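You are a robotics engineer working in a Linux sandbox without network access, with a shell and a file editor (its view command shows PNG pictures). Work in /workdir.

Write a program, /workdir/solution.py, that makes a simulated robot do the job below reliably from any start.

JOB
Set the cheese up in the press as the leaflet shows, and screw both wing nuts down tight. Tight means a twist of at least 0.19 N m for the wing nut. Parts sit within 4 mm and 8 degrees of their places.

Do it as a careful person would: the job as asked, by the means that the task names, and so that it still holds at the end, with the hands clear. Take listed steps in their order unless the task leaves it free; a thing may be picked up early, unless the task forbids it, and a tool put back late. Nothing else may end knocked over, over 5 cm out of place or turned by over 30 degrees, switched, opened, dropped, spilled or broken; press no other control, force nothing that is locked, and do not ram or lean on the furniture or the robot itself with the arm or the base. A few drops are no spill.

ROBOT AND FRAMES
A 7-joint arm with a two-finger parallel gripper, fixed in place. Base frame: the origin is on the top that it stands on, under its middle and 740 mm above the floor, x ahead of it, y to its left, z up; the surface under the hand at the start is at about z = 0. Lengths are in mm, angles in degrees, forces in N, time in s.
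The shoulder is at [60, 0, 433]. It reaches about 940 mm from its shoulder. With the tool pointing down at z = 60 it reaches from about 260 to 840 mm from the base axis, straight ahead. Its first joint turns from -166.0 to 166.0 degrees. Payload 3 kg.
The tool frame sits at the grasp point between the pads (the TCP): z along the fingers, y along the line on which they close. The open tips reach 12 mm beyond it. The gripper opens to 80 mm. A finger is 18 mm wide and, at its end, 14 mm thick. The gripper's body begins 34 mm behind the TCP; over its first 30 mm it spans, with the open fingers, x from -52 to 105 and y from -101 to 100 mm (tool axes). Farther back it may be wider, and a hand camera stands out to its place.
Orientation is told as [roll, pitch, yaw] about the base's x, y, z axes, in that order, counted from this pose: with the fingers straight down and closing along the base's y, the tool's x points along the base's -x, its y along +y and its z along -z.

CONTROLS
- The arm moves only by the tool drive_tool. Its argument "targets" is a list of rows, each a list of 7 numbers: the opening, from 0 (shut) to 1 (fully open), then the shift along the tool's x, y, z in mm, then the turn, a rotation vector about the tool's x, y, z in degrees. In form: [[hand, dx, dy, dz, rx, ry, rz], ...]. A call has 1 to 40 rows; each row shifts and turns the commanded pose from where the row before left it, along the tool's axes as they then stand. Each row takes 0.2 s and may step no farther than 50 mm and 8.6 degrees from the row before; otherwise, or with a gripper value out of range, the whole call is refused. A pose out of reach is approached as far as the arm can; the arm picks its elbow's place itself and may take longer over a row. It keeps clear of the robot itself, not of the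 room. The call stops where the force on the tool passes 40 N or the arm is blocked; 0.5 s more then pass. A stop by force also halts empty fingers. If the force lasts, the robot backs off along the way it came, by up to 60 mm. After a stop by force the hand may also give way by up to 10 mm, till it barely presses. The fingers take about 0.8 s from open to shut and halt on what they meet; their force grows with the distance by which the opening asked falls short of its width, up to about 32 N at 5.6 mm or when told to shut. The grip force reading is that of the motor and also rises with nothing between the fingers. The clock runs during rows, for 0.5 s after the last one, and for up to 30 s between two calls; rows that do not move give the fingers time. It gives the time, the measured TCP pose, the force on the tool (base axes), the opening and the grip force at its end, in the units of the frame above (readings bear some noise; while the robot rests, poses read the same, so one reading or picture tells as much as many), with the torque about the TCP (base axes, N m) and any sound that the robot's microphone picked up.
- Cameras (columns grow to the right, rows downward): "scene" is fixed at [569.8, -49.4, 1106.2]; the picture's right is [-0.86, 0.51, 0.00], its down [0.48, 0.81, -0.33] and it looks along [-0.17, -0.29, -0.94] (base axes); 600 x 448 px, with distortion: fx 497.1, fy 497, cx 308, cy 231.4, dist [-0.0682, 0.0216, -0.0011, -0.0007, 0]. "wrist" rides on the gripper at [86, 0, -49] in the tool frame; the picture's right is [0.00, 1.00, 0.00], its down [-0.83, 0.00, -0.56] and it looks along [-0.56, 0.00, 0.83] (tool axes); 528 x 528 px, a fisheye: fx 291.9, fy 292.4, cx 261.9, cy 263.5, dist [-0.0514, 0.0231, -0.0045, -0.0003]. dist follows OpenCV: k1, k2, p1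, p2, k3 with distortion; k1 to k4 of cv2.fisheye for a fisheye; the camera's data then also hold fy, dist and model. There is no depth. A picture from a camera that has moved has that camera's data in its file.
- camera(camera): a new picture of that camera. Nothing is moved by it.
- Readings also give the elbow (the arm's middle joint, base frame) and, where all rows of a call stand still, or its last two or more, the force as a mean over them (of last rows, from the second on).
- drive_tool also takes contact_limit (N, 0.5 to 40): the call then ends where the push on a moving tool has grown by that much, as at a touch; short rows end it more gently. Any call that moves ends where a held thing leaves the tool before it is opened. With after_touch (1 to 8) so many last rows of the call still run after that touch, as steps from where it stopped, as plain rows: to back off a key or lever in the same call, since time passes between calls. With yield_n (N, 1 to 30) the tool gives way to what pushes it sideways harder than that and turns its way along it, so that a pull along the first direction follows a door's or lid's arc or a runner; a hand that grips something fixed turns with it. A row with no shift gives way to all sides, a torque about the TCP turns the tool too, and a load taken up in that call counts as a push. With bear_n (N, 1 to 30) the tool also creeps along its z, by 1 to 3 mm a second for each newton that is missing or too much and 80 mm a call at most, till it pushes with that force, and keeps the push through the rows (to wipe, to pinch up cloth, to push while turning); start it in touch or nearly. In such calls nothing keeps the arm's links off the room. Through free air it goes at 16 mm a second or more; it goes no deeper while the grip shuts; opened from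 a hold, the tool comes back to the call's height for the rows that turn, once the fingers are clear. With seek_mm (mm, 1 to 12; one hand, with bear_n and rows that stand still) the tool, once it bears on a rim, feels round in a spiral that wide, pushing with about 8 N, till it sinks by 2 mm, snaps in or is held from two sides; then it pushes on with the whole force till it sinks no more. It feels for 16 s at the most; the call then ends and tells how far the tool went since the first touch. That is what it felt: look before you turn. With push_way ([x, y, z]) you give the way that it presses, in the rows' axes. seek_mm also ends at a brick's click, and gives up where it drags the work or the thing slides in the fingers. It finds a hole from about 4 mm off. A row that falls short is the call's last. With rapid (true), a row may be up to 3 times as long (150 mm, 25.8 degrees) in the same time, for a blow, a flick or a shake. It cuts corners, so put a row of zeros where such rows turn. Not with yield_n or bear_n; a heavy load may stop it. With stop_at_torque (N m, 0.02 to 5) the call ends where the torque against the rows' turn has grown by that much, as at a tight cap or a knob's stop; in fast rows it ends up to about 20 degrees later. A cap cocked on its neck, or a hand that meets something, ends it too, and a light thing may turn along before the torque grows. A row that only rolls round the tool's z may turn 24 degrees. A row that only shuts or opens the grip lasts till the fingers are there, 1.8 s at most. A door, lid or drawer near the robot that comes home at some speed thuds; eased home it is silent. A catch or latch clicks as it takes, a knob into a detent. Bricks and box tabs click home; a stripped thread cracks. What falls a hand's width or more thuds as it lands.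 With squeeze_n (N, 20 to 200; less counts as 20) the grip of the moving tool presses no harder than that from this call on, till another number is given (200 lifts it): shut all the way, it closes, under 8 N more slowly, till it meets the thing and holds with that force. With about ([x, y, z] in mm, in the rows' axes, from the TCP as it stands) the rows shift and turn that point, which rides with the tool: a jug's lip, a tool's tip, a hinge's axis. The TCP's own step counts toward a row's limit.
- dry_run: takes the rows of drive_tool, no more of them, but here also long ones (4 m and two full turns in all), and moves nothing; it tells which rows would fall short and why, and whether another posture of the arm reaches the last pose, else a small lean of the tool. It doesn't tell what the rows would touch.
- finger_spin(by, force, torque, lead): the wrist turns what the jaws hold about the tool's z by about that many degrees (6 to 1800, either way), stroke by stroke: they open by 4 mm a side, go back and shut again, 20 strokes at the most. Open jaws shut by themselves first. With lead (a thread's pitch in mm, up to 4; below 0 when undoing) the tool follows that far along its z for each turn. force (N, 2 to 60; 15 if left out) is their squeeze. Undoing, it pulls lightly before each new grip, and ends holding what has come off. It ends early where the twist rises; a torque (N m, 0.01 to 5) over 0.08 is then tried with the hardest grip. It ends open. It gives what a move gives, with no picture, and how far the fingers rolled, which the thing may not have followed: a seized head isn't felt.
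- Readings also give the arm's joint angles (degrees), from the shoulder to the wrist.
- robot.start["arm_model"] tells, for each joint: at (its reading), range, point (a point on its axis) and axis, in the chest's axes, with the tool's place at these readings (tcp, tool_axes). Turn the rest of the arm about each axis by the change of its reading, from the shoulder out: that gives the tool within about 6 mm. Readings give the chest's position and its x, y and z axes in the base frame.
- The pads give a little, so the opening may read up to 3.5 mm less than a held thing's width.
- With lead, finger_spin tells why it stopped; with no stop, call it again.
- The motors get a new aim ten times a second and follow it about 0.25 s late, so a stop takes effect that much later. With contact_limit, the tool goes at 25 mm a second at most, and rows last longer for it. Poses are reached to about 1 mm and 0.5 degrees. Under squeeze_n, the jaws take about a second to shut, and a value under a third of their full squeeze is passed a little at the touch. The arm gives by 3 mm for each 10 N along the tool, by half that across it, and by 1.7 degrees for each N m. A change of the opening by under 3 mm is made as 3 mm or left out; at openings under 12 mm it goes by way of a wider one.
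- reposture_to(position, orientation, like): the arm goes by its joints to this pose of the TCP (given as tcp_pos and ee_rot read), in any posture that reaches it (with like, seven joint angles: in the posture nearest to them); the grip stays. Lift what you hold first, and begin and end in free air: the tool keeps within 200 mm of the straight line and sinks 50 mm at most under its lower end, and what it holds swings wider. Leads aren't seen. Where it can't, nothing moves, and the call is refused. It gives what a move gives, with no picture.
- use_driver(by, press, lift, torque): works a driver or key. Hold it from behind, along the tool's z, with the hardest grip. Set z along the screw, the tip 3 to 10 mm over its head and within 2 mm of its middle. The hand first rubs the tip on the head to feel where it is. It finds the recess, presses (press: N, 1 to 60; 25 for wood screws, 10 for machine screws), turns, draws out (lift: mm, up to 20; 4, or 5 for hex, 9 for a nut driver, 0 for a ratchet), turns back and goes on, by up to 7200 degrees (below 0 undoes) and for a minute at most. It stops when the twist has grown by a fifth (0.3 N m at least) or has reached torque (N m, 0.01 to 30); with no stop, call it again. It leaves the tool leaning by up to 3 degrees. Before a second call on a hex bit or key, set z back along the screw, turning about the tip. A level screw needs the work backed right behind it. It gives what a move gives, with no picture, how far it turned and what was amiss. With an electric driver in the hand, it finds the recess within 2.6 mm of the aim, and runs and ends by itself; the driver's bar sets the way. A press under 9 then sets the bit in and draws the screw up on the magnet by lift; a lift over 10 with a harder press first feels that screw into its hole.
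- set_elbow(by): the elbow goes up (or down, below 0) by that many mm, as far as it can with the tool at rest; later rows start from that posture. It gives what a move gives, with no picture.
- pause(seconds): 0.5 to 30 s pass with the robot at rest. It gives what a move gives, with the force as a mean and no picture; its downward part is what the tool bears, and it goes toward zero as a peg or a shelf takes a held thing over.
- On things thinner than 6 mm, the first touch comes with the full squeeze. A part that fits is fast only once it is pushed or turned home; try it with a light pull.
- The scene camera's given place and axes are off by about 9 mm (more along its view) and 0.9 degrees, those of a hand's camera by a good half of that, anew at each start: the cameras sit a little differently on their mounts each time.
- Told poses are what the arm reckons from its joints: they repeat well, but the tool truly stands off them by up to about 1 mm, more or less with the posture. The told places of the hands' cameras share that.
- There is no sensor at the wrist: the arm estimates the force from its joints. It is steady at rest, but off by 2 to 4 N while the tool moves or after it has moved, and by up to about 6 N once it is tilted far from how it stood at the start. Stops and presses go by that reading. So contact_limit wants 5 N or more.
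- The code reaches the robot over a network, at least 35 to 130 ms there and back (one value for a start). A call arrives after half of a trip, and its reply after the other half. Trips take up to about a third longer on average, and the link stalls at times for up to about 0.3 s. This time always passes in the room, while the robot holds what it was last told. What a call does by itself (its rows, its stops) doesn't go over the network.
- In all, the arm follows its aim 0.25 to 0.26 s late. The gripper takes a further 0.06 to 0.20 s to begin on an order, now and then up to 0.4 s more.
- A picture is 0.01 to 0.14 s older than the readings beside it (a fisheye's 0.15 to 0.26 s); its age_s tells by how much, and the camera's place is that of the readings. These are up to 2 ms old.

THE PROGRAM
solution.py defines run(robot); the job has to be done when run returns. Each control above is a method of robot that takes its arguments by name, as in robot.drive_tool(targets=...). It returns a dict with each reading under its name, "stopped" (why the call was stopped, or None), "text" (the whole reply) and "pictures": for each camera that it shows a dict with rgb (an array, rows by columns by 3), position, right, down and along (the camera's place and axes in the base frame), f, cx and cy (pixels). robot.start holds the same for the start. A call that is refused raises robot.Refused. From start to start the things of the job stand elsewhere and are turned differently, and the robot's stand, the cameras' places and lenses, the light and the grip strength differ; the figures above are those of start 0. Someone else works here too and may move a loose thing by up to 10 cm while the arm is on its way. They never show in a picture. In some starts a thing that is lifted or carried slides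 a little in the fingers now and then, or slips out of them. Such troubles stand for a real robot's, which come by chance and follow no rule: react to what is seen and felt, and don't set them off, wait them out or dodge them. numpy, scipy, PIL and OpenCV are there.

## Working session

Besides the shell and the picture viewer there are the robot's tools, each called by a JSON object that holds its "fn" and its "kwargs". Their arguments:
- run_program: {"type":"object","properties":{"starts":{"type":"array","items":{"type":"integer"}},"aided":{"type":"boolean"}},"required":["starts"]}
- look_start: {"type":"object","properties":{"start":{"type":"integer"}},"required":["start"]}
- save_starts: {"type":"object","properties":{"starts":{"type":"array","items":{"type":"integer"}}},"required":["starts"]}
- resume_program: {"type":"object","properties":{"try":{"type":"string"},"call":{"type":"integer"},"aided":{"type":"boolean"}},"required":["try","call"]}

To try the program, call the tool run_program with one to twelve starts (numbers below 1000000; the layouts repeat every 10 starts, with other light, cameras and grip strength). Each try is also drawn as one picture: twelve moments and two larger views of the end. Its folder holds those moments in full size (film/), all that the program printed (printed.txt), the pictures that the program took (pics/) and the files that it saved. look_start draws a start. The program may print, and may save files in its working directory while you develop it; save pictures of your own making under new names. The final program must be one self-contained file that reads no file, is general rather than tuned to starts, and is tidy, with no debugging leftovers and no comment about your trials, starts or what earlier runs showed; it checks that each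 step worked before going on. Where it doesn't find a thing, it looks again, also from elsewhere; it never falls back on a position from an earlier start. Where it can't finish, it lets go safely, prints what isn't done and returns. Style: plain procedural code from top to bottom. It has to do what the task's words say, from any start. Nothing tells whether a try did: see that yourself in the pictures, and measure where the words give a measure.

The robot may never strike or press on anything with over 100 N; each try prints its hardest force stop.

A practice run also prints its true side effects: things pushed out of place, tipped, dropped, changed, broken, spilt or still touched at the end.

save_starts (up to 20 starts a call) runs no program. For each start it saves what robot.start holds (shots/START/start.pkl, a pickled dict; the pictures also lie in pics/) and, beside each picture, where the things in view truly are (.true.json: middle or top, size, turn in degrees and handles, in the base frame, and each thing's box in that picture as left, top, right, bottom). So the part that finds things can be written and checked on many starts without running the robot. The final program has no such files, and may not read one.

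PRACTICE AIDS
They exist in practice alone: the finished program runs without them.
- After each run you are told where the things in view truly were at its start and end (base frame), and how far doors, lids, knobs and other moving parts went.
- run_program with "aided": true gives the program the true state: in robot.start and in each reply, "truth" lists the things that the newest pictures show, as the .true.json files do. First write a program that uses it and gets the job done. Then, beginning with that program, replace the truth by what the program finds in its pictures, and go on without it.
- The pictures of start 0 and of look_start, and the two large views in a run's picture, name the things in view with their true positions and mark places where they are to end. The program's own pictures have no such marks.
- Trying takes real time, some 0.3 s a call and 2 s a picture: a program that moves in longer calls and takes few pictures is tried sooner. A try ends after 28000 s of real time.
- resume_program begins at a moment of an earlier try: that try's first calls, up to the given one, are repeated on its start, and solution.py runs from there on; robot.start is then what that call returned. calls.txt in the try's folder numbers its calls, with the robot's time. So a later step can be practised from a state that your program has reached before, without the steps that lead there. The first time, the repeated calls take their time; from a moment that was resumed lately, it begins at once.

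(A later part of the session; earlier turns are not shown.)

```bash
cd /workdir/dev; wc -l p*.py devhook.py; cat p0_head.py p1_arm.py
```

```text
  149 p0_head.py
  252 p1_arm.py
  247 p2_see.py
  120 p3_find.py
  121 p4_track.py
  293 p5_parts.py
  111 p6_nuts.py
   12 p7_run.py
   86 devhook.py
 1391 total
"""Set the cheese up in the press and screw both wing nuts down.

The leaflet's order: whey pan between the pins, mould in the pan, follower on
the curd, bar over both rods, a spring on each rod, a wing nut on each rod.
Lengths are in mm, angles in degrees; poses are 4 x 4 matrices in the base frame.
"""
import itertools

import cv2
import numpy as np
from scipy.fft import fft2, ifft2
from scipy.optimize import least_squares
from scipy.spatial.transform import Rotation

# ---------------------------------------------------------------- the things

DECK = 32.0
ROD_X = 100.0
ROD_TOP = 220.0
BOARD_TOP = 10.0
PAN_FLOOR = 4.0
CURD_TOP = 52.0
CLUTTER = 45.0

# A tube is (x, y, inner radius, outer radius, bottom, top); a box is (x, y,
# half length, half width, bottom, top). A thing's origin is under its middle.
TUBES = {
    "press": [(x, 0, 0, 5, DECK, ROD_TOP) for x in (-ROD_X, ROD_X)]
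    + [(x, y, 0, 3.8, DECK, 44) for x in (-52.9, 52.9) for y in (-52.9, 52.9)],
    "pan": [(0, 0, 66.5, 68, 0, 20), (0, 0, 0, 66.5, 0, PAN_FLOOR)],
    "mould": [(0, 0, 49.5, 52.7, 0, 85), (0, 0, 0, 59.5, 0, 4), (0, 0, 0, 49.5, 0, CURD_TOP)],
    "follower": [(0, 0, 0, 46.6, 0, 16), (0, 0, 0, 18.5, 16, 60)],
    "spring": [(0, 0, 6.4, 12, 0, 36)],
    "nut": [(0, 0, 5, 10.5, 0, 14)],
    "cheese": [(0, 0, 0, 50, 3, 41)],
}
BOXES = {
    "press": [(0, 0, 129.3, 84.5, 0, DECK - 1)],
    "bar": [(0, 0, 124.8, 20.8, 0, 24)],
    "board": [(0, 0, 85, 60, 0, BOARD_TOP)],
    "nut": [(x, 0, 8, 2.3, 8, 26) for x in (-18, 18)],
    "stand": [(-15, 47, 175, 175, 65, 100), (10, 0, 125, 100, 100, 240), (-140, 160, 30, 30, 100, 1200)],
    "leaflet": [(0, 24 * i - 84, 210, 12, 0, 33 * (i + 1)) for i in range(8)],
}
ROUND = ("pan", "mould", "follower", "spring", "cheese")

state = {}
world = {}


class Trouble(Exception):
    """A step did not go as it should."""


# ---------------------------------------------------------------- geometry

def pose(xyz=(0, 0, 0), yaw=0.0, pitch=0.0, roll=0.0):
    frame = np.eye(4)
    frame[:3, :3] = Rotation.from_euler("xyz", [roll, pitch, yaw], degrees=True).as_matrix()
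    frame[:3, 3] = xyz
    return frame


DOWN = np.diag([-1.0, 1.0, -1.0, 1.0])
inverse = np.linalg.inv


def hand_pose(xyz, yaw, lean=0.0):
    """Fingers down, the camera behind as seen along yaw; lean tips the fingers forward."""
    return pose(xyz, yaw, -lean) @ DOWN


def shifted(frame, by):
    return pose(by) @ frame


def raised(frame, by):
    return shifted(frame, (0, 0, by))


def carry(frame, points):
    return np.asarray(points, float) @ frame[:3, :3].T + frame[:3, 3]


def heading(vector):
    return np.degrees(np.arctan2(vector[1], vector[0]))


def unit(angle):
    angle = np.radians(angle)
    return np.stack([np.cos(angle), np.sin(angle), 0 * angle], -1)


def wrap(angle, period=360.0):
    return (angle + period / 2) % period - period / 2


def tilt_of(frame):
    return np.degrees(np.arccos(min(1.0, abs(frame[2, 2]))))


def turn_between(a, b):
    return np.degrees(Rotation.from_matrix(a[:3, :3].T @ b[:3, :3]).as_rotvec())


def kind_of(name):
    return name.split()[0]


def distance_to(kind, points):
    """Signed distance of points, given in a thing's own frame, from that thing."""
    best = np.full(points.shape[:-1], np.inf)
    x, y, z = np.moveaxis(points, -1, 0)
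    gaps = [[abs(x - cx) - a, abs(y - cy) - b, np.maximum(z0 - z, z - z1)]
            for cx, cy, a, b, z0, z1 in BOXES.get(kind, [])]
    for cx, cy, inner, outer, z0, z1 in TUBES.get(kind, []):
        r = np.hypot(x - cx, y - cy)
        gaps.append([np.maximum(r - outer, inner - r if inner else -outer), np.maximum(z0 - z, z - z1)])
    for gap in map(np.array, gaps):
        best = np.minimum(best, np.linalg.norm(np.maximum(gap, 0), axis=0) + np.minimum(gap.max(0), 0))
    return best


def segment(a, b, spacing):
    """Points along a straight edge, each followed by the edge's direction."""
    a, b = np.array(a, float), np.array(b, float)
    length = np.linalg.norm(b - a)
    count = max(2, int(length / spacing))
    steps = (np.arange(count)[:, None] + 0.5) / count
    return np.c_[a + steps * (b - a), np.tile((b - a) / length, (count, 1))]


def ring(x, y, z, radius, spacing):
    count = max(16, int(2 * np.pi * radius / spacing))
    angles = np.arange(count) * 360.0 / count
    return np.c_[[x, y, z] + radius * unit(angles), unit(angles + 90)]


def rectangle(x, y, a, b, z, spacing):
    corners = [(x + a, y + b, z), (x - a, y + b, z), (x - a, y - b, z), (x + a, y - b, z)]
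    return np.vstack([segment(corners[i - 1], corners[i], spacing) for i in range(4)])


def hull_points(kind):
    edges = [ring(x, y, z, r, 10) for x, y, _, r, *ends in TUBES.get(kind, []) for z in ends]
    edges += [rectangle(x, y, a, b, z, 10) for x, y, a, b, *ends in BOXES.get(kind, []) for z in ends]
    return np.vstack(edges)[:, :3]


# ---------------------------------------------------------------- the arm

# Balls (x, y, z, radius) that fill the hand, its camera and the last link, in tool axes.
HAND_BALLS = np.array(
    [(0, y, -55, 22) for y in range(-81, 82, 18)]
    + [(0, y, -80, 30) for y in range(-75, 76, 25)]
    + [(-38, 0, -58, 18), (-38, 0, -84, 18), (92, 0, -62, 21), (58, 0, -77, 12), (0, -75, -138, 28)]
    + [(0, 0, z, 47) for z in (-140, -180, -220, -255)], float)
# Balls of the wrist and forearm: (back along the forearm, along joint 6's axis, radius).
ARM_BALLS = np.array([(0, 0, 50), (0, 55, 52), (60, 80, 42), (120, 85, 42), (180, 55, 50),
                      (240, 10, 58), (310, 0, 60)], float)
LIMIT_MARGIN = np.array([5, 5, 5, 1.5, 5, 2, 6])


def arm_at(joints):
    """A point and the axis of every joint, and the tool's pose."""
    model = state["arm"]
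    turn, shift = np.eye(3), state["chest"]
    points, axes = [], []
    for axis, point, angle in zip(model["axis"], model["point"], np.radians(joints - model["at"])):
        points.append(turn @ point + shift)
        axes.append(turn @ axis)
        step = cv2.Rodrigues(axis * angle)[0]
        shift = shift + turn @ (point - step @ point)
        turn = turn @ step
    tool = np.eye(4)
    tool[:3, :3] = turn @ model["tool_axes"].T
    tool[:3, 3] = turn @ model["tcp"] + shift
    return np.array(points), np.array(axes), tool


def joints_for(target, seed):
    """Joint angles near seed that put the tool at target, or None."""
    low, high = state["arm"]["range"].T + [LIMIT_MARGIN, -LIMIT_MARGIN]
    low[3] = 36.0
    stiffness = np.array([0.002, 0.002, 0.02, 0.002, 0.02, 0.002, 0.002])
    joints = np.clip(seed, low, high)
    for _ in range(40):
        points, axes, tool = arm_at(joints)
        twist = cv2.Rodrigues(target[:3, :3] @ tool[:3, :3].T)[0].ravel()
        error = np.r_[target[:3, 3] - tool[:3, 3], 200 * twist]
        jacobian = np.radians(np.r_[np.cross(axes, tool[:3, 3] - points).T, 200 * axes.T])
        push = jacobian.T @ error + stiffness ** 2 * (seed - joints)
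        normal = jacobian.T @ jacobian + np.diag(stiffness ** 2 + 1e-5 * error @ error)
        step = np.linalg.solve(normal, push)
        free = ~(((joints <= low) & (step < 0)) | ((joints >= high) & (step > 0)))
        step[:] = 0
        step[free] = np.linalg.solve(normal[np.ix_(free, free)], push[free])
        joints = np.clip(joints + step * min(1, 20 / (abs(step).max() + 1e-9)), low, high)
        if abs(step).max() < 0.02:
            break
    return joints if np.linalg.norm(error) < 0.5 else None


def from_shoulder(xyz):
    """Level distance and bearing of a point from the shoulder."""
    offset = np.asarray(xyz)[:2] - state["arm"]["point"][0][:2]
    return np.linalg.norm(offset), heading(offset)


def polar(distance, bearing, z):
    return np.r_[state["arm"]["point"][0][:2], z] + distance * unit(bearing)


def posture_for(target, folded=False):
    """Joint angles for a pose, elbow up. Folded, the hand hangs inside the wrist: for near things."""
    distance, bearing = from_shoulder(target[:3, 3])
    roll = bearing - heading(target[:3, 1]) + 90
    if folded:
        seed = [bearing + 5, 25, 10, 155, 150, -5, roll - 150]
    else:
        seed = [bearing, 25, 0, np.interp(distance, [300, 800], [160, 70]), 0, 25, roll]
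    seed[6] = wrap(seed[6] + 45) - 45
    return joints_for(target, np.array(seed, float))


def room_at(points, ignore=()):
    """How far each point is from the nearest known thing."""
    return np.min([distance_to(kind_of(name), carry(inverse(frame), points))
                   for name, frame in world.items() if name not in ignore], axis=0)


def room_for(joints, opening, ignore=(), grip=None, floor=-5.0):
    """The distances of the arm's parts, and of what it holds, from the things around and from a floor."""
    points, axes, tool = arm_at(joints)
    fingers = [(0, side * (opening / 2 + out), z, 9)
               for side in (-1, 1) for out, z in ((6, 3), (9, -12), (16, -26))]
    balls = np.r_[HAND_BALLS, fingers]
    centres = np.r_[carry(tool, balls[:, :3]),
                    points[5] - ARM_BALLS[:, :1] * axes[4] + ARM_BALLS[:, 1:2] * axes[5]]
    radii = np.r_[balls[:, 3], ARM_BALLS[:, 2]]
    if grip:
        load = carry(tool @ grip[1], hull_points(kind_of(grip[0])))
        centres, radii = np.r_[centres, load], np.r_[radii, np.zeros(len(load))]
    return np.minimum(room_at(centres, ignore), centres[:, 2] - floor) - radii


def swing_clearance(a, b):
    count = int(abs(b - a).max() / 2.5) + 2
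    return min(room_for(q, state["gap"], grip=state["grip"], floor=CLUTTER).min() for q in np.linspace(a, b, count))


def stops_near(joints):
    """Postures above and beside a given one, from which the way may be clear."""
    tool = arm_at(joints)[2]
    distance, bearing = from_shoulder(tool[:3, 3])
    z = tool[2, 3]
    if abs(joints[4]) > 90:
        stops = [posture_for(hand_pose(polar(225, bearing, 215), bearing + 180), folded=True)]
        for reach, height in ((312, 345), (290, 430)):
            above = hand_pose(polar(reach, bearing, height), bearing - joints[6])
            stops.append(joints_for(above, np.array([bearing, 0, 0, 160, 0, 30, joints[6]])))
        return stops
    reach = np.clip(distance, 312, 760)
    places = [(reach, 0, height) for height in (z + 50, z + 110, 345) if z < height <= 345]
    places.append((np.clip(distance, 290, 700), 0, 430))
    if state["grip"] and z < 250:
        places += [(reach, side * np.degrees(170 / reach), z + up) for side in (-1, 1) for up in (0, 70)]
    stops = []
    for reach, aside, height in places:
        above = pose(yaw=aside) @ tool
        above[:3, 3] = polar(reach, bearing + aside, height)
        stops.append(joints_for(above, joints + [aside, 0, 0, 0, 0, 0, 0]))
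    return stops


def route_to(goal):
    """Postures to swing through, ending with goal, that keep clear of everything known."""
    start = state["joints"]
    at_ends = min(swing_clearance(start, start), swing_clearance(goal, goal)) - 1.5
    if swing_clearance(start, goal) >= min(20, at_ends):
        return [goal]
    stops = [q for q in stops_near(start) + stops_near(goal) if q is not None]
    stops = [start] + [q for q in stops if swing_clearance(q, q) > 10] + [goal]
    places = np.array([arm_at(q)[2][:3, 3] for q in stops])
    cost = (abs(np.array(stops)[:, None] - stops).max(2) + 25 + places[:, 2] * (0.2 if state["grip"] else 0))
    last = len(stops) - 1
    routes = [(0, *via, last) for count in range(4) for via in itertools.permutations(range(1, last), count)]
    routes.sort(key=lambda route: cost[route[:-1], route[1:]].sum())
    legs = {}
    for margin in (20, 10):
        for route in routes:
            for leg in zip(route, route[1:]):
                if leg not in legs:
                    legs[leg] = swing_clearance(stops[leg[0]], stops[leg[1]])
                if legs[leg] < (min(margin, at_ends) if leg[0] == 0 or leg[1] == last else margin):
                    break
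            else:
                return [stops[i] for i in route[1:]]
    raise Trouble("no clear way for the arm")


# ---------------------------------------------------------------- moving

def note(reply):
    roll, pitch, yaw = reply["ee_rot"]
    state.update(tool=pose(reply["tcp_pos"], yaw, pitch, roll) @ DOWN, gap=reply["finger_gap"],
                 joints=np.array(reply["joint angles"], float), force=np.array(reply["contact_force"]),
                 torque=np.array(reply["torque"]))
    return reply


def drive(rows, **options):
    """Run rows of (shift, turn) with the present opening. Returns why it stopped, or None."""
    rows = [[state["opening"] / 80] + [float(v) for v in row] for row in rows]
    for first in range(0, len(rows), 40):
        reply = note(state["robot"].drive_tool(targets=rows[first:first + 40], **options))
        if reply["stopped"]:
            return reply["stopped"]
    return None


STILL = [0.0] * 6


def rows_to(target, step, start=None):
    start = state["tool"] if start is None else start
    shift, turn = target[:3, 3] - start[:3, 3], turn_between(start, target)
    count = int(max(np.linalg.norm(shift) / step, np.linalg.norm(turn) / min(8.0, step / 2))) + 1
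    axes = [start[:3, :3] @ cv2.Rodrigues(np.radians(turn) * i / count)[0] for i in range(count)]
    return [np.r_[shift @ now, turn] / count for now in axes]


def move(target, step=25.0):
    """Go straight to a pose through free air."""
    stopped = drive(rows_to(target, step))
    if stopped or np.linalg.norm(state["tool"][:3, 3] - target[:3, 3]) > 6:
        raise Trouble(f"the hand did not get to its place ({stopped})")


def move_exactly(target, step=25.0):
    move(target, step)
    for _ in range(3):
        if (np.linalg.norm(state["tool"][:3, 3] - target[:3, 3]) < 0.3
                and np.linalg.norm(turn_between(state["tool"], target)) < 0.2):
            break
        drive(rows_to(target, step) + [STILL])


def feel_to(target, step=2.0):
    """Go slowly toward a pose; True if something was touched on the way. An early touch is felt twice."""
    touch = np.full(3, np.inf)
    for _ in range(4):
        if not drive(rows_to(target, step), contact_limit=7.0):
            return False
        here = state["tool"][:3, 3]
        if np.linalg.norm(here - target[:3, 3]) < 8 or np.linalg.norm(here - touch) < 2.5:
            break
        touch = here
    return True


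def set_opening(width):
    state["opening"] = float(np.clip(width, 0, 80))
    drive([STILL])


def swing(joints, splits=4):
    """Go by the joints. With a load only level ways are taken, so a refused swing is made in halves."""
    tool = arm_at(joints)[2]
    angles = Rotation.from_matrix((tool @ DOWN)[:3, :3]).as_euler("xyz", degrees=True)
    try:
        reply = note(state["robot"].reposture_to(position=tool[:3, 3].tolist(), orientation=angles.tolist(),
                                                 like=joints.tolist()))
    except state["robot"].Refused as refusal:
        if not splits:
            raise Trouble(f"the arm cannot swing there ({refusal})")
        swing((state["joints"] + joints) / 2, splits - 1)
        return swing(joints, splits - 1)
    if reply["stopped"]:
        raise Trouble(f"the arm was stopped on its way ({reply['stopped']})")


def travel(goal):
    """Take the arm to the joint angles goal, round everything in the way."""
    if goal is None:
        raise Trouble("a place is out of reach")
    for joints in route_to(goal):
        swing(joints)


def begin(robot):
    world.clear()
    world["stand"] = pose()
    state.clear()
    state.update(robot=robot, opening=80.0, grip=None, mount=np.eye(4),
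                 arm={key: np.array(value, float) for key, value in robot.start["arm_model"].items()},
                 chest=np.array(robot.start["chest position"], float))
    state["arm"]["axis"] /= np.linalg.norm(state["arm"]["axis"], axis=1)[:, None]
    note(robot.start)
```

```bash
cd /workdir/dev; cat p2_see.py p3_find.py p4_track.py
```

```text
# ---------------------------------------------------------------- seeing

def view_of(reply, camera):
    view = dict(reply["pictures"][camera])
    view["told"] = np.eye(4)
    view["told"][:3] = np.array([view["right"], view["down"], view["along"], view["position"]], float).T
    view["image"] = cv2.GaussianBlur(view["rgb"].astype(np.float32), (0, 0), 0.6)
    view.update(on_hand=camera == "wrist", tool=state["tool"], gap=state["gap"])
    return view


def look(camera="wrist"):
    """Take a picture with the arm at rest."""
    note(state["robot"].pause(seconds=0.5))
    return view_of(state["robot"].camera(camera=camera), camera)


def camera_of(view, mount=None):
    if not view["on_hand"]:
        return view["told"]
    return view["told"] @ (state["mount"] if mount is None else mount)


def project(view, points, mount=None):
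    camera = camera_of(view, mount)
    x, y, z = np.moveaxis((points - camera[:3, 3]) @ camera[:3, :3], -1, 0)
    k = view["dist"]
    if view["model"] == "fisheye":
        r = np.hypot(x, y) + 1e-9
        angle = np.minimum(np.arctan2(r, z), 1.5)
        scale = angle * np.polyval([k[3], k[2], k[1], k[0], 1], angle ** 2) / r
        u, v = x * scale, y * scale
    else:
        x, y = (np.clip(c / np.maximum(z, 1), -1.2, 1.2) for c in (x, y))
        r = x * x + y * y
        scale = np.polyval([k[4], k[1], k[0], 1], r)
        u = x * scale + 2 * k[2] * x * y + k[3] * (r + 2 * x * x)
        v = y * scale + 2 * k[3] * x * y + k[2] * (r + 2 * y * y)
    return np.stack([view["f"] * u + view["cx"], view["fy"] * v + view["cy"]], -1)


def sample(image, pixels):
    pixels = pixels.astype(np.float32)
    return cv2.remap(image, pixels[..., 0], pixels[..., 1], cv2.INTER_LINEAR)


def blocked(points, eye, boxes, tubes, shrink=0.4):
    """Which of the sight lines from the points to the eye pass through these solids."""
    ray = eye - points + 1e-9
    hit = np.zeros(points.shape[:-1], bool)
    for x, y, a, b, z0, z1 in boxes:
        low, high = np.array([x - a, y - b, z0]) + shrink, np.array([x + a, y + b, z1]) - shrink
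        t0, t1 = (low - points) / ray, (high - points) / ray
        hit |= np.maximum(np.minimum(t0, t1).max(-1), 0) < np.minimum(np.maximum(t0, t1).min(-1), 1)
    for x, y, inner, outer, z0, z1 in tubes:
        t0, t1 = ((z - points[..., 2]) / ray[..., 2] for z in (z0 + shrink, z1 - shrink))
        first, last = np.maximum(np.minimum(t0, t1), 0), np.minimum(np.maximum(t0, t1), 1)
        flat, way = points[..., :2] - (x, y), ray[..., :2]
        nearest = np.clip(-(flat * way).sum(-1) / (way * way).sum(-1), first, last)
        near, r0, r1 = (np.linalg.norm(flat + t[..., None] * way, axis=-1) for t in (nearest, first, last))
        hit |= (first < last) & (near < outer - shrink) & (np.maximum(r0, r1) > inner + shrink)
    return hit


def in_sight(view, points, things):
    """Which points lie in the picture, hidden neither by the hand nor by any of the things."""
    pixels = project(view, points)
    size = np.array(view["rgb"].shape[1::-1])
    seen = ((pixels > 4) & (pixels < size - 5)).all(-1)
    eye = camera_of(view)[:3, 3]
    solids = [(frame, BOXES.get(kind_of(name), []), TUBES.get(kind_of(name), []))
              for name, frame in things.items() if name != "leaflet"]
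    if view["on_hand"]:
        seen &= np.linalg.norm(pixels - (view["cx"], view["cy"]), axis=-1) < 284
        half = view["gap"] / 2
        hand = [(0, 0, 25, 105, -110, -31)]
        for side in (-1, 1):
            hand += [(0, side * (half + 7), 11, 8, -12, 14), (0, side * (half + 16), 13, 15, -36, -8)]
        solids.append((view["tool"], hand, []))
    for frame, boxes, tubes in solids:
        back = inverse(frame)
        seen &= ~blocked(carry(back, points), carry(back, eye), boxes, tubes)
    return seen


LEAFLET = np.array([(-210, -96, 0), (210, -96, 0), (210, 96, 265), (-210, 96, 265)])
WING = [(9, 3.5), (21.8, 9), (25.8, 20), (22.5, 27), (15, 26.2), (8, 14)]
NUT_PARTS = [np.vstack([ring(0, 0, 0, 12, 3), ring(0, 0, 14, 9.5, 3)])[:, :3]] + [
    np.array([(side * x, y, z) for x, z in WING for y in (-2.25, 2.25)]) for side in (-1, 1)]


def silhouette(parts, eye):
    """The outer contour, seen from eye, of a thing that is made of convex parts."""
    axes = np.linalg.svd(eye[None])[2]

    def flat(points):
        local = (points - eye) @ axes.T
        return (100 * local[:, 1:] / local[:, :1]).astype(np.float32)

    loops = [part[cv2.convexHull(flat(part), returnPoints=False)[:, 0]] for part in parts]
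    edges = []
    for loop in loops:
        edge = np.vstack([segment(a, b, 1.2) for a, b in zip(loop, np.roll(loop, 1, 0))])
        others = [flat(other) for other in loops if other is not loop]
        edges.append(edge[[all(cv2.pointPolygonTest(other, tuple(spot), True) < -0.3 for other in others)
                           for spot in flat(edge[:, :3])]])
    return np.vstack(edges)


def outline(kind, eye):
    """The edges of a thing that stand out when seen from eye: points, each with its direction."""
    edges = []

    def rim(x, y, z, radius, facing, spacing):
        """facing: 1 keeps the half toward the eye, -1 the other half, 0 all of it."""
        edge = ring(x, y, z, radius, spacing)
        outward = (edge[:, :2] - (x, y)) / radius
        edges.append(edge[facing * ((eye[:2] - edge[:, :2]) * outward).sum(1) >= 0])

    def flanks(x, y, radius, z0, z1, spacing):
        reach = np.linalg.norm(eye[:2] - (x, y))
        if reach > 1.5 * radius:
            for side in (-1, 1):
                foot = (x, y, 0) + radius * unit(heading(eye[:2] - (x, y))
                                                 + side * np.degrees(np.arccos(radius / reach)))
                edges.append(segment(foot + (0, 0, z0), foot + (0, 0, z1), spacing))

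    if kind in ("press", "bar", "board"):
        _, _, a, b, _, top = BOXES[kind][0]
        edge = rectangle(0, 0, a, b, top, 6 if kind == "press" else 3)
        outward = np.c_[edge[:, 4], -edge[:, 3]]
        if kind == "press":
            edge[((eye[:2] - edge[:, :2]) * outward).sum(1) > 0, 2] = 0
        edges.append(edge)
    if kind == "press":
        for x in (-ROD_X, ROD_X):
            flanks(x, 0, 5, 60, ROD_TOP - 4, 6)
            rim(x, 0, ROD_TOP - 0.7, 4.8, -1, 1.5)
    elif kind == "bar":
        for x in (-ROD_X, ROD_X):
            rim(x, 0, 24, 6, 0, 1)
    elif kind in ("pan", "mould", "spring"):
        _, _, inner, outer, _, top = TUBES[kind][0]
        spacing = outer / 15
        rim(0, 0, top, outer, -1, spacing)
        rim(0, 0, top, inner, 0 if kind == "spring" else 1, spacing)
        rim(0, 0, 0, 59.5 if kind == "mould" else outer, 1, spacing)
        flanks(0, 0, outer, 30 if kind == "mould" else 0, top, spacing)
    elif kind == "follower":
        rim(0, 0, 61, 18.7, 0, 2)
        rim(0, 0, 16, 46.6, 0, 3)
        rim(0, 0, 16, 18.5, 1, 2)
        flanks(0, 0, 18.5, 18, 58, 3)
    elif kind == "cheese":
        rim(0, 0, 41, 50, -1, 4)
        rim(0, 0, 3, 50, 1, 4)
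    elif kind == "nut":
        edges.append(silhouette(NUT_PARTS, eye))
    elif kind == "leaflet":
        edges += [segment(a, b, 10) for a, b in zip(LEAFLET, np.roll(LEAFLET, 1, 0))]
    return np.vstack(edges)


def visible_edges(name, frame, view):
    edges = outline(kind_of(name), carry(inverse(frame), camera_of(view)[:3, 3]))
    things = {**world, name: frame}
    if kind_of(name) == "nut":
        del things[name]
    if state["grip"] and state["grip"][0] != name:
        things[state["grip"][0]] = view["tool"] @ state["grip"][1]
    return edges[in_sight(view, carry(frame, edges[:, :3]), things)]


def edge_profiles(view, frame, edges, offsets):
    """Where the edges fall in the picture, their normals, and the contrast at offsets along those."""
    pixels = project(view, carry(frame, edges[:, :3]))
    along = project(view, carry(frame, edges[:, :3] + 0.2 * edges[:, 3:])) - pixels
    along /= np.linalg.norm(along, axis=1)[:, None] + 1e-9
    normal = np.c_[-along[:, 1], along[:, 0]]
    spots = pixels[:, None] + offsets[:, None] * normal[:, None]
    step = sum(sign * sample(view["image"], spots + (sign * 0.5 * normal + aside * along)[:, None])
               for sign in (-1, 1) for aside in (-1, 0, 1))
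    return pixels, normal, np.linalg.norm(step, axis=2) / 3


def match_edges(view, frame, edges, reach):
    """The picture's edge next to each edge point: its place, its normal and whether there is one."""
    offsets = np.arange(-reach - 0.5, reach + 0.6, 0.5)
    pixels, normal, contrast = edge_profiles(view, frame, edges, offsets)
    peak = (contrast[:, 1:-1] >= contrast[:, :-2]) & (contrast[:, 1:-1] > contrast[:, 2:])
    best = np.argmax(peak * contrast[:, 1:-1] * np.exp(-0.5 * (offsets[1:-1] / reach) ** 2), axis=1)
    rows = np.arange(len(edges))
    before, top, after = (contrast[rows, best + i] for i in range(3))
    offset = offsets[best + 1] + 0.25 * np.clip((before - after) / (before - 2 * top + after - 1e-9), -1, 1)
    return pixels + offset[:, None] * normal, normal, peak[rows, best] & (top > 6)


def nudge(change):
    frame = np.eye(4)
    frame[:3, :3] = cv2.Rodrigues(np.radians(change[3:]))[0]
    frame[:3, 3] = change[:3]
    return frame


# How far (x, y, z, and turns about them) a pose may be expected to lie from its first guess.
STANDING = (20, 20, 0, 0, 0, 10)
STACKED = (20, 20, 10, 5, 5, 10)


def fit(name, guess, views, spread=STANDING, reaches=(5, 3, 2, 1.5), calibrate=False, near=None):
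    """Fit a thing's outline to the pictures. Returns its pose and the share of edge points that agree.

    With calibrate, the wrist camera's place on its mount is fitted too. With near, only the edges
    close to that point of the thing count.
    """
    spread = np.r_[spread, np.array([8, 8, 8, 1, 1, 1]) * calibrate]
    spread[5] *= kind_of(name) not in ROUND
    first_mount = state["mount"]
    change = np.zeros(12)
    share = 0.0
    for reach in reaches:
        frame = guess @ nudge(spread[:6] * change[:6])
        matches, count = [], 0
        for view in views:
            edges = visible_edges(name, frame, view)
            if near is not None:
                edges = edges[np.linalg.norm(edges[:, :3] - near, axis=1) < 45]
            count += len(edges)
            if len(edges):
                spots, normal, found = match_edges(view, frame, edges, reach)
                matches.append((view, edges[found, :3], spots[found], normal[found]))
        if sum(len(match[1]) for match in matches) < 10:
            return guess, 0.0

        def misfit(values):
            frame = guess @ nudge(spread[:6] * values[:6])
            mount = first_mount @ nudge(spread[6:] * values[6:])
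            return np.concatenate([((project(view, carry(frame, points), mount) - spots) * normal).sum(1)
                                   for view, points, spots, normal in matches] + [0.5 * values])

        result = least_squares(misfit, change, loss="cauchy", f_scale=max(0.4, reach / 4), max_nfev=25)
        change = result.x
        state["mount"] = first_mount @ nudge(spread[6:] * change[6:])
        share = (abs(result.fun[:-12]) < 0.8).sum() / max(count, 50 if near is None else 15)
    return guess @ nudge(spread[:6] * change[:6]), share


# ---------------------------------------------------------------- finding

# A thing's tint, as the logarithms of red over green and of blue over green.
TINTS = {"press": (0.38, -0.3), "pan": (0.04, -0.04), "mould": (0, -0.07), "follower": (0.09, -0.27),
         "bar": (0.46, -0.4), "board": (0.42, -0.38), "leaflet": (0, -0.05), "spring": (-0.42, 0.5),
         "nut": (0.42, -0.65), "cheese": (0.15, -0.58)}
TABLE_TINT = np.array([0.14, -0.22])
# The share of its outline that has to agree with the picture for a thing to count as seen.
SURE = {"press": 0.42, "pan": 0.5, "mould": 0.45, "follower": 0.55, "bar": 0.55, "board": 0.5,
        "leaflet": 0.3, "spring": 0.5, "nut": 0.5, "cheese": 0.45}


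def tint_of(colours):
    logs = np.log(colours + 8)
    return logs[..., ::2] - logs[..., 1:2]


def stencil(kind):
    """The level edges by which a thing is searched for, the search's cell size and its step of turn."""
    if kind == "press":
        return [rectangle(0, 0, 129.3, 84.5, 31, 3), rectangle(0, 0, 129.3, 84.5, 0, 6)], 4, 3
    if kind == "bar":
        return [rectangle(0, 0, 124.8, 20.8, 24, 4)] + [ring(x, 0, 24, 6, 1) for x in (-ROD_X, ROD_X)], 2.5, 2
    if kind == "board":
        return [rectangle(0, 0, 85, 60, BOARD_TOP - 2, 3)], 3, 3
    if kind == "leaflet":
        return [segment(*LEAFLET[:2], 8)] + [segment((x, -77, 28), (x, -57, 28), 1.5) for x in (-210, 210)], 4, 2
    if kind == "nut":
        wings = [rectangle(x, 0, 7, 2.3, 22, 1.5) for x in (-19, 19)]
        return [ring(0, 0, 14, 9.5, 2), ring(0, 0, 0, 12, 3)] + wings, 1, 8
    rings = {"pan": [(20, 67.5)], "mould": [(85, 52), (0, 59.5)], "follower": [(16, 46.6), (61, 18.7)],
             "spring": [(36, 12), (36, 6.4)], "cheese": [(41, 50), (3, 50)]}[kind]
    return [ring(0, 0, z, radius, radius / 16) for z, radius in rings], min(2.5, rings[0][1] / 10), 360


def edge_map(kind, view, points):
    """Edges next to a thing's tint on a level grid, as complex numbers of twice the normal's angle."""
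    seen = cv2.erode(in_sight(view, points, {}).astype(np.uint8), np.ones((5, 5)))
    image = cv2.GaussianBlur(sample(view["image"], project(view, points)), (0, 0), 0.8)
    alike = np.exp(-((tint_of(image) - TINTS[kind]) ** 2).sum(2) / 0.2 ** 2)
    slope = cv2.Sobel(image, -1, 1, 0) + 1j * cv2.Sobel(image, -1, 0, 1)
    edges = (slope ** 2).sum(2) / ((abs(slope) ** 2).sum(2) + 80.0 ** 2)
    return seen * cv2.dilate(cv2.blur(alike, (3, 3)), np.ones((7, 7))) * edges


def search(kind, views, around, radius, count):
    """The likeliest poses of a thing that stands at the height of around and within radius of it."""
    edges, cell, step = stencil(kind)
    edges = np.vstack(edges)
    half = int((radius + np.linalg.norm(edges[:, :2], axis=1).max()) / cell) + 3
    size = cv2.getOptimalDFTSize(2 * half)
    steps = (np.arange(size) - half) * cell
    grid = np.stack(np.broadcast_arrays(steps, steps[:, None], 0), -1)
    layers = {z: fft2(sum(edge_map(kind, view, grid + around + (0, 0, z)) for view in views).astype(np.complex64))
              for z in set(edges[:, 2])}
    best, best_turn = np.zeros((size, size)), np.zeros((size, size))
    for turn in range(0, 360 if kind == "leaflet" else 180, step):
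        spots = np.round(carry(pose(yaw=turn), edges[:, :3]) / cell).astype(int)
        normals = -((edges[:, 3] + 1j * edges[:, 4]) * np.exp(1j * np.radians(turn))) ** 2
        total = 0
        for z, layer in layers.items():
            marks, mine = np.zeros((size, size), np.complex64), edges[:, 2] == z
            np.add.at(marks, (spots[mine, 1], spots[mine, 0]), normals[mine])
            total = total + layer * fft2(marks).conj()
        score = ifft2(total).real / len(edges)
        best_turn[score > best] = turn
        best = np.maximum(best, score)
    best[np.linalg.norm(grid, axis=2) > radius] = 0
    poses = []
    for _ in range(count):
        spot = np.unravel_index(best.argmax(), best.shape)
        poses.append((pose(grid[spot] + around, best_turn[spot]), best[spot]))
        best[np.linalg.norm(grid - grid[spot], axis=2) < 10 * cell] = 0
    return poses


def tint_at(views, frame, edges):
    points = carry(frame, edges[:, :3])
    tints = np.vstack([tint_of(sample(view["image"], project(view, points)[None])[0])[in_sight(view, points, {})]
                       for view in views])
    return np.median(tints, axis=0) if len(tints) > 10 else np.full(2, np.nan)


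def stands_out(kind, frame, views):
    """Whether a straight-edged thing at this pose differs in tint from the table round it as it should."""
    if kind == "leaflet":
        inside, outside = segment((-200, -88, 11), (200, 0, 132), 8), segment((-200, -115, 0), (200, -115, 0), 8)
    elif kind in ("press", "bar", "board"):
        _, _, a, b, _, top = BOXES[kind][0]
        inside, outside = rectangle(0, 0, a - 8, b - 8, top, 8), rectangle(0, 0, a + 25, b + 25, 0, 8)
    else:
        return True
    inside, outside = tint_at(views, frame, inside), tint_at(views, frame, outside)
    contrast = TINTS[kind] - TABLE_TINT
    return (inside - outside) @ contrast > 0.5 * contrast @ contrast and abs(outside - TABLE_TINT).max() < 0.2


def is_free(name, frame):
    """Whether a thing at this pose would be clear of all the other things."""
    body = carry(frame, hull_points(kind_of(name)) * 0.8 + (0, 0, 3))
    return room_at(body, ignore=[name] + riders_of(name)).min() > -1


def riders_of(name):
    """The things that stand on the press or on the peg board."""
    if name not in ("press", "board") or name not in world:
        return []
    return [other for other, frame in world.items() if other != name and frame[2, 3] > 5
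            and distance_to(name, carry(inverse(world[name]), np.r_[frame[:2, 3], 5])) < 0]


def find(name, views, around, radius):
    """Search the pictures for an upright thing at the height of around. Returns its pose, or None."""
    kind, found = kind_of(name), []
    for guess, score in search(kind, views, np.asarray(around, float), radius, 5):
        if score > 0.1 and is_free(name, guess) and stands_out(kind, guess, views):
            frame, share = fit(name, guess, views, reaches=(5, 3, 2, 1.5))
            if share > SURE[kind]:
                found.append((score * share, frame))
    return max(found, key=lambda entry: entry[0])[1] if found else None
# ---------------------------------------------------------------- keeping track

def settle(name, frame):
    """Note a thing's new pose; what stands on it has gone along."""
    if name in ("press", "board") and name in world:
        if frame[:3, 0] @ world[name][:3, 0] < 0:
            frame = frame @ pose(yaw=180)
        for rider in riders_of(name):
            world[rider] = frame @ inverse(world[name]) @ world[rider]
    world[name] = frame


def recognise(name, views, around, radius):
    frame = find(name, views, around, radius)
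    if frame is not None:
        settle(name, frame)
    return frame is not None


def ground_at(place):
    """The height of what a thing at this place would stand on."""
    for name, top in (("board", BOARD_TOP), ("press", DECK)):
        if name in world and distance_to(name, carry(inverse(world[name]), np.r_[place[:2], 5])) < 0:
            return top
    return 0.0


def look_down_on(place):
    """A picture of a place from the lowest spot above it that has room for the arm."""
    distance, bearing = from_shoulder(place)
    goals = [posture_for(hand_pose(polar(max(distance, 230), bearing, z), bearing + 180), folded=True)
             for z in (130, 170, 210) if distance < 400]
    goals += [posture_for(hand_pose(polar(np.clip(distance, 315, 720), bearing, z), bearing))
              for z in (200, 260, 320, 380)]
    travel(next((q for q in goals if q is not None and swing_clearance(q, q) > 15), None))
    return look()


def circle_press():
    """Four pictures from above the press that together show the whole work place."""
    middle = pose(world["press"][:3, 3], from_shoulder(world["press"][:3, 3])[1])
    views = []
    for yaw, place in ((0, (20, 40, 320)), (-85, (40, 0, 300)), (90, (-40, 20, 290)), (170, (-70, -20, 290))):
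        travel(posture_for(middle @ hand_pose(place, yaw)))
        views.append(look())
    return views


def find_press():
    """Find the press, and by it the wrist camera's true place. Returns the pictures taken round it."""
    hints = [find("press", [view_of(state["robot"].start, camera)], polar(400, 0, 0), 700)
             for camera in ("wrist", "scene")]
    move(raised(state["tool"], max(0, 320 - state["tool"][2, 3])))
    places = [hint[:3, 3] for hint in hints if hint is not None] + [polar(450, way, 0) for way in (-20, 30, -60)]
    for place in places:
        distance, bearing = from_shoulder(place)
        travel(posture_for(hand_pose(polar(np.clip(distance, 400, 550), bearing, 340), bearing)))
        frame = find("press", [look()], place, 400)
        if frame is not None:
            outward = frame[:3, 0] @ unit(from_shoulder(frame[:3, 3])[1]) > 0
            world["press"] = frame @ pose(yaw=0 if outward else 180)
            views = circle_press()
            world["press"], share = fit("press", world["press"], views, reaches=(12, 8, 5, 3, 2, 1.5), calibrate=True)
            if share > 0.6:
                return views
            del world["press"]
            state["mount"] = np.eye(4)
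    raise Trouble("the press was not found")


def survey():
    views = find_press()
    for name in ("mould", "follower", "pan", "bar", "board", "leaflet"):
        recognise(name, views, world["press"][:3, 3], 600)
    if "leaflet" not in world:
        recognise("leaflet", [look("scene")], world["press"][:3, 3], 600)
    state["table"] = cv2.convexHull(np.float32([frame[:2, 3] for frame in world.values()]))
    if "bar" in world:
        for name in ("cheese 1", "cheese 2"):
            recognise(name, views, world["bar"][:3, 3], 400)


def search_for(name):
    """Look for a thing where it was last seen, and then all round the press."""
    small = kind_of(name) in ("spring", "nut")
    if small and name not in world:
        if "board" not in world:
            search_for("board")
        views = [look_down_on(world["board"][:3, 3])]
        if not recognise("board", views, world["board"][:3, 3], 140):
            search_for("board")
        for other in ("spring 1", "spring 2", "nut 1", "nut 2"):
            if other not in world:
                recognise(other, views, raised(world["board"], BOARD_TOP)[:3, 3], 90)
        if name in world:
            return
    last = world.pop(name, world.get("board") if small else None)
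    for near in (True, False):
        if near and last is None:
            continue
        place = (last if near else world["press"])[:3, 3]
        views = [look_down_on(place)] if near else circle_press()
        for level in (0.0, BOARD_TOP, DECK):
            frame = find(name, views, np.r_[place[:2], level], 220 if near else 450 if small else 650)
            if frame is not None and ground_at(frame[:3, 3]) == level:
                world[name] = frame
                return
    raise Trouble(f"the {kind_of(name)} was not found")


def check_press(view):
    """Bring the press's pose up to date. False if it is no longer where it was."""
    was = world["press"]
    frame, share = fit("press", was, [view], (3, 3, 0, 0, 0, 1))
    if share > 0.5:
        settle("press", frame)
    elif not recognise("press", [view], was[:3, 3], 140):
        return False
    return np.linalg.norm(world["press"][:3] - was[:3]) < 6
```

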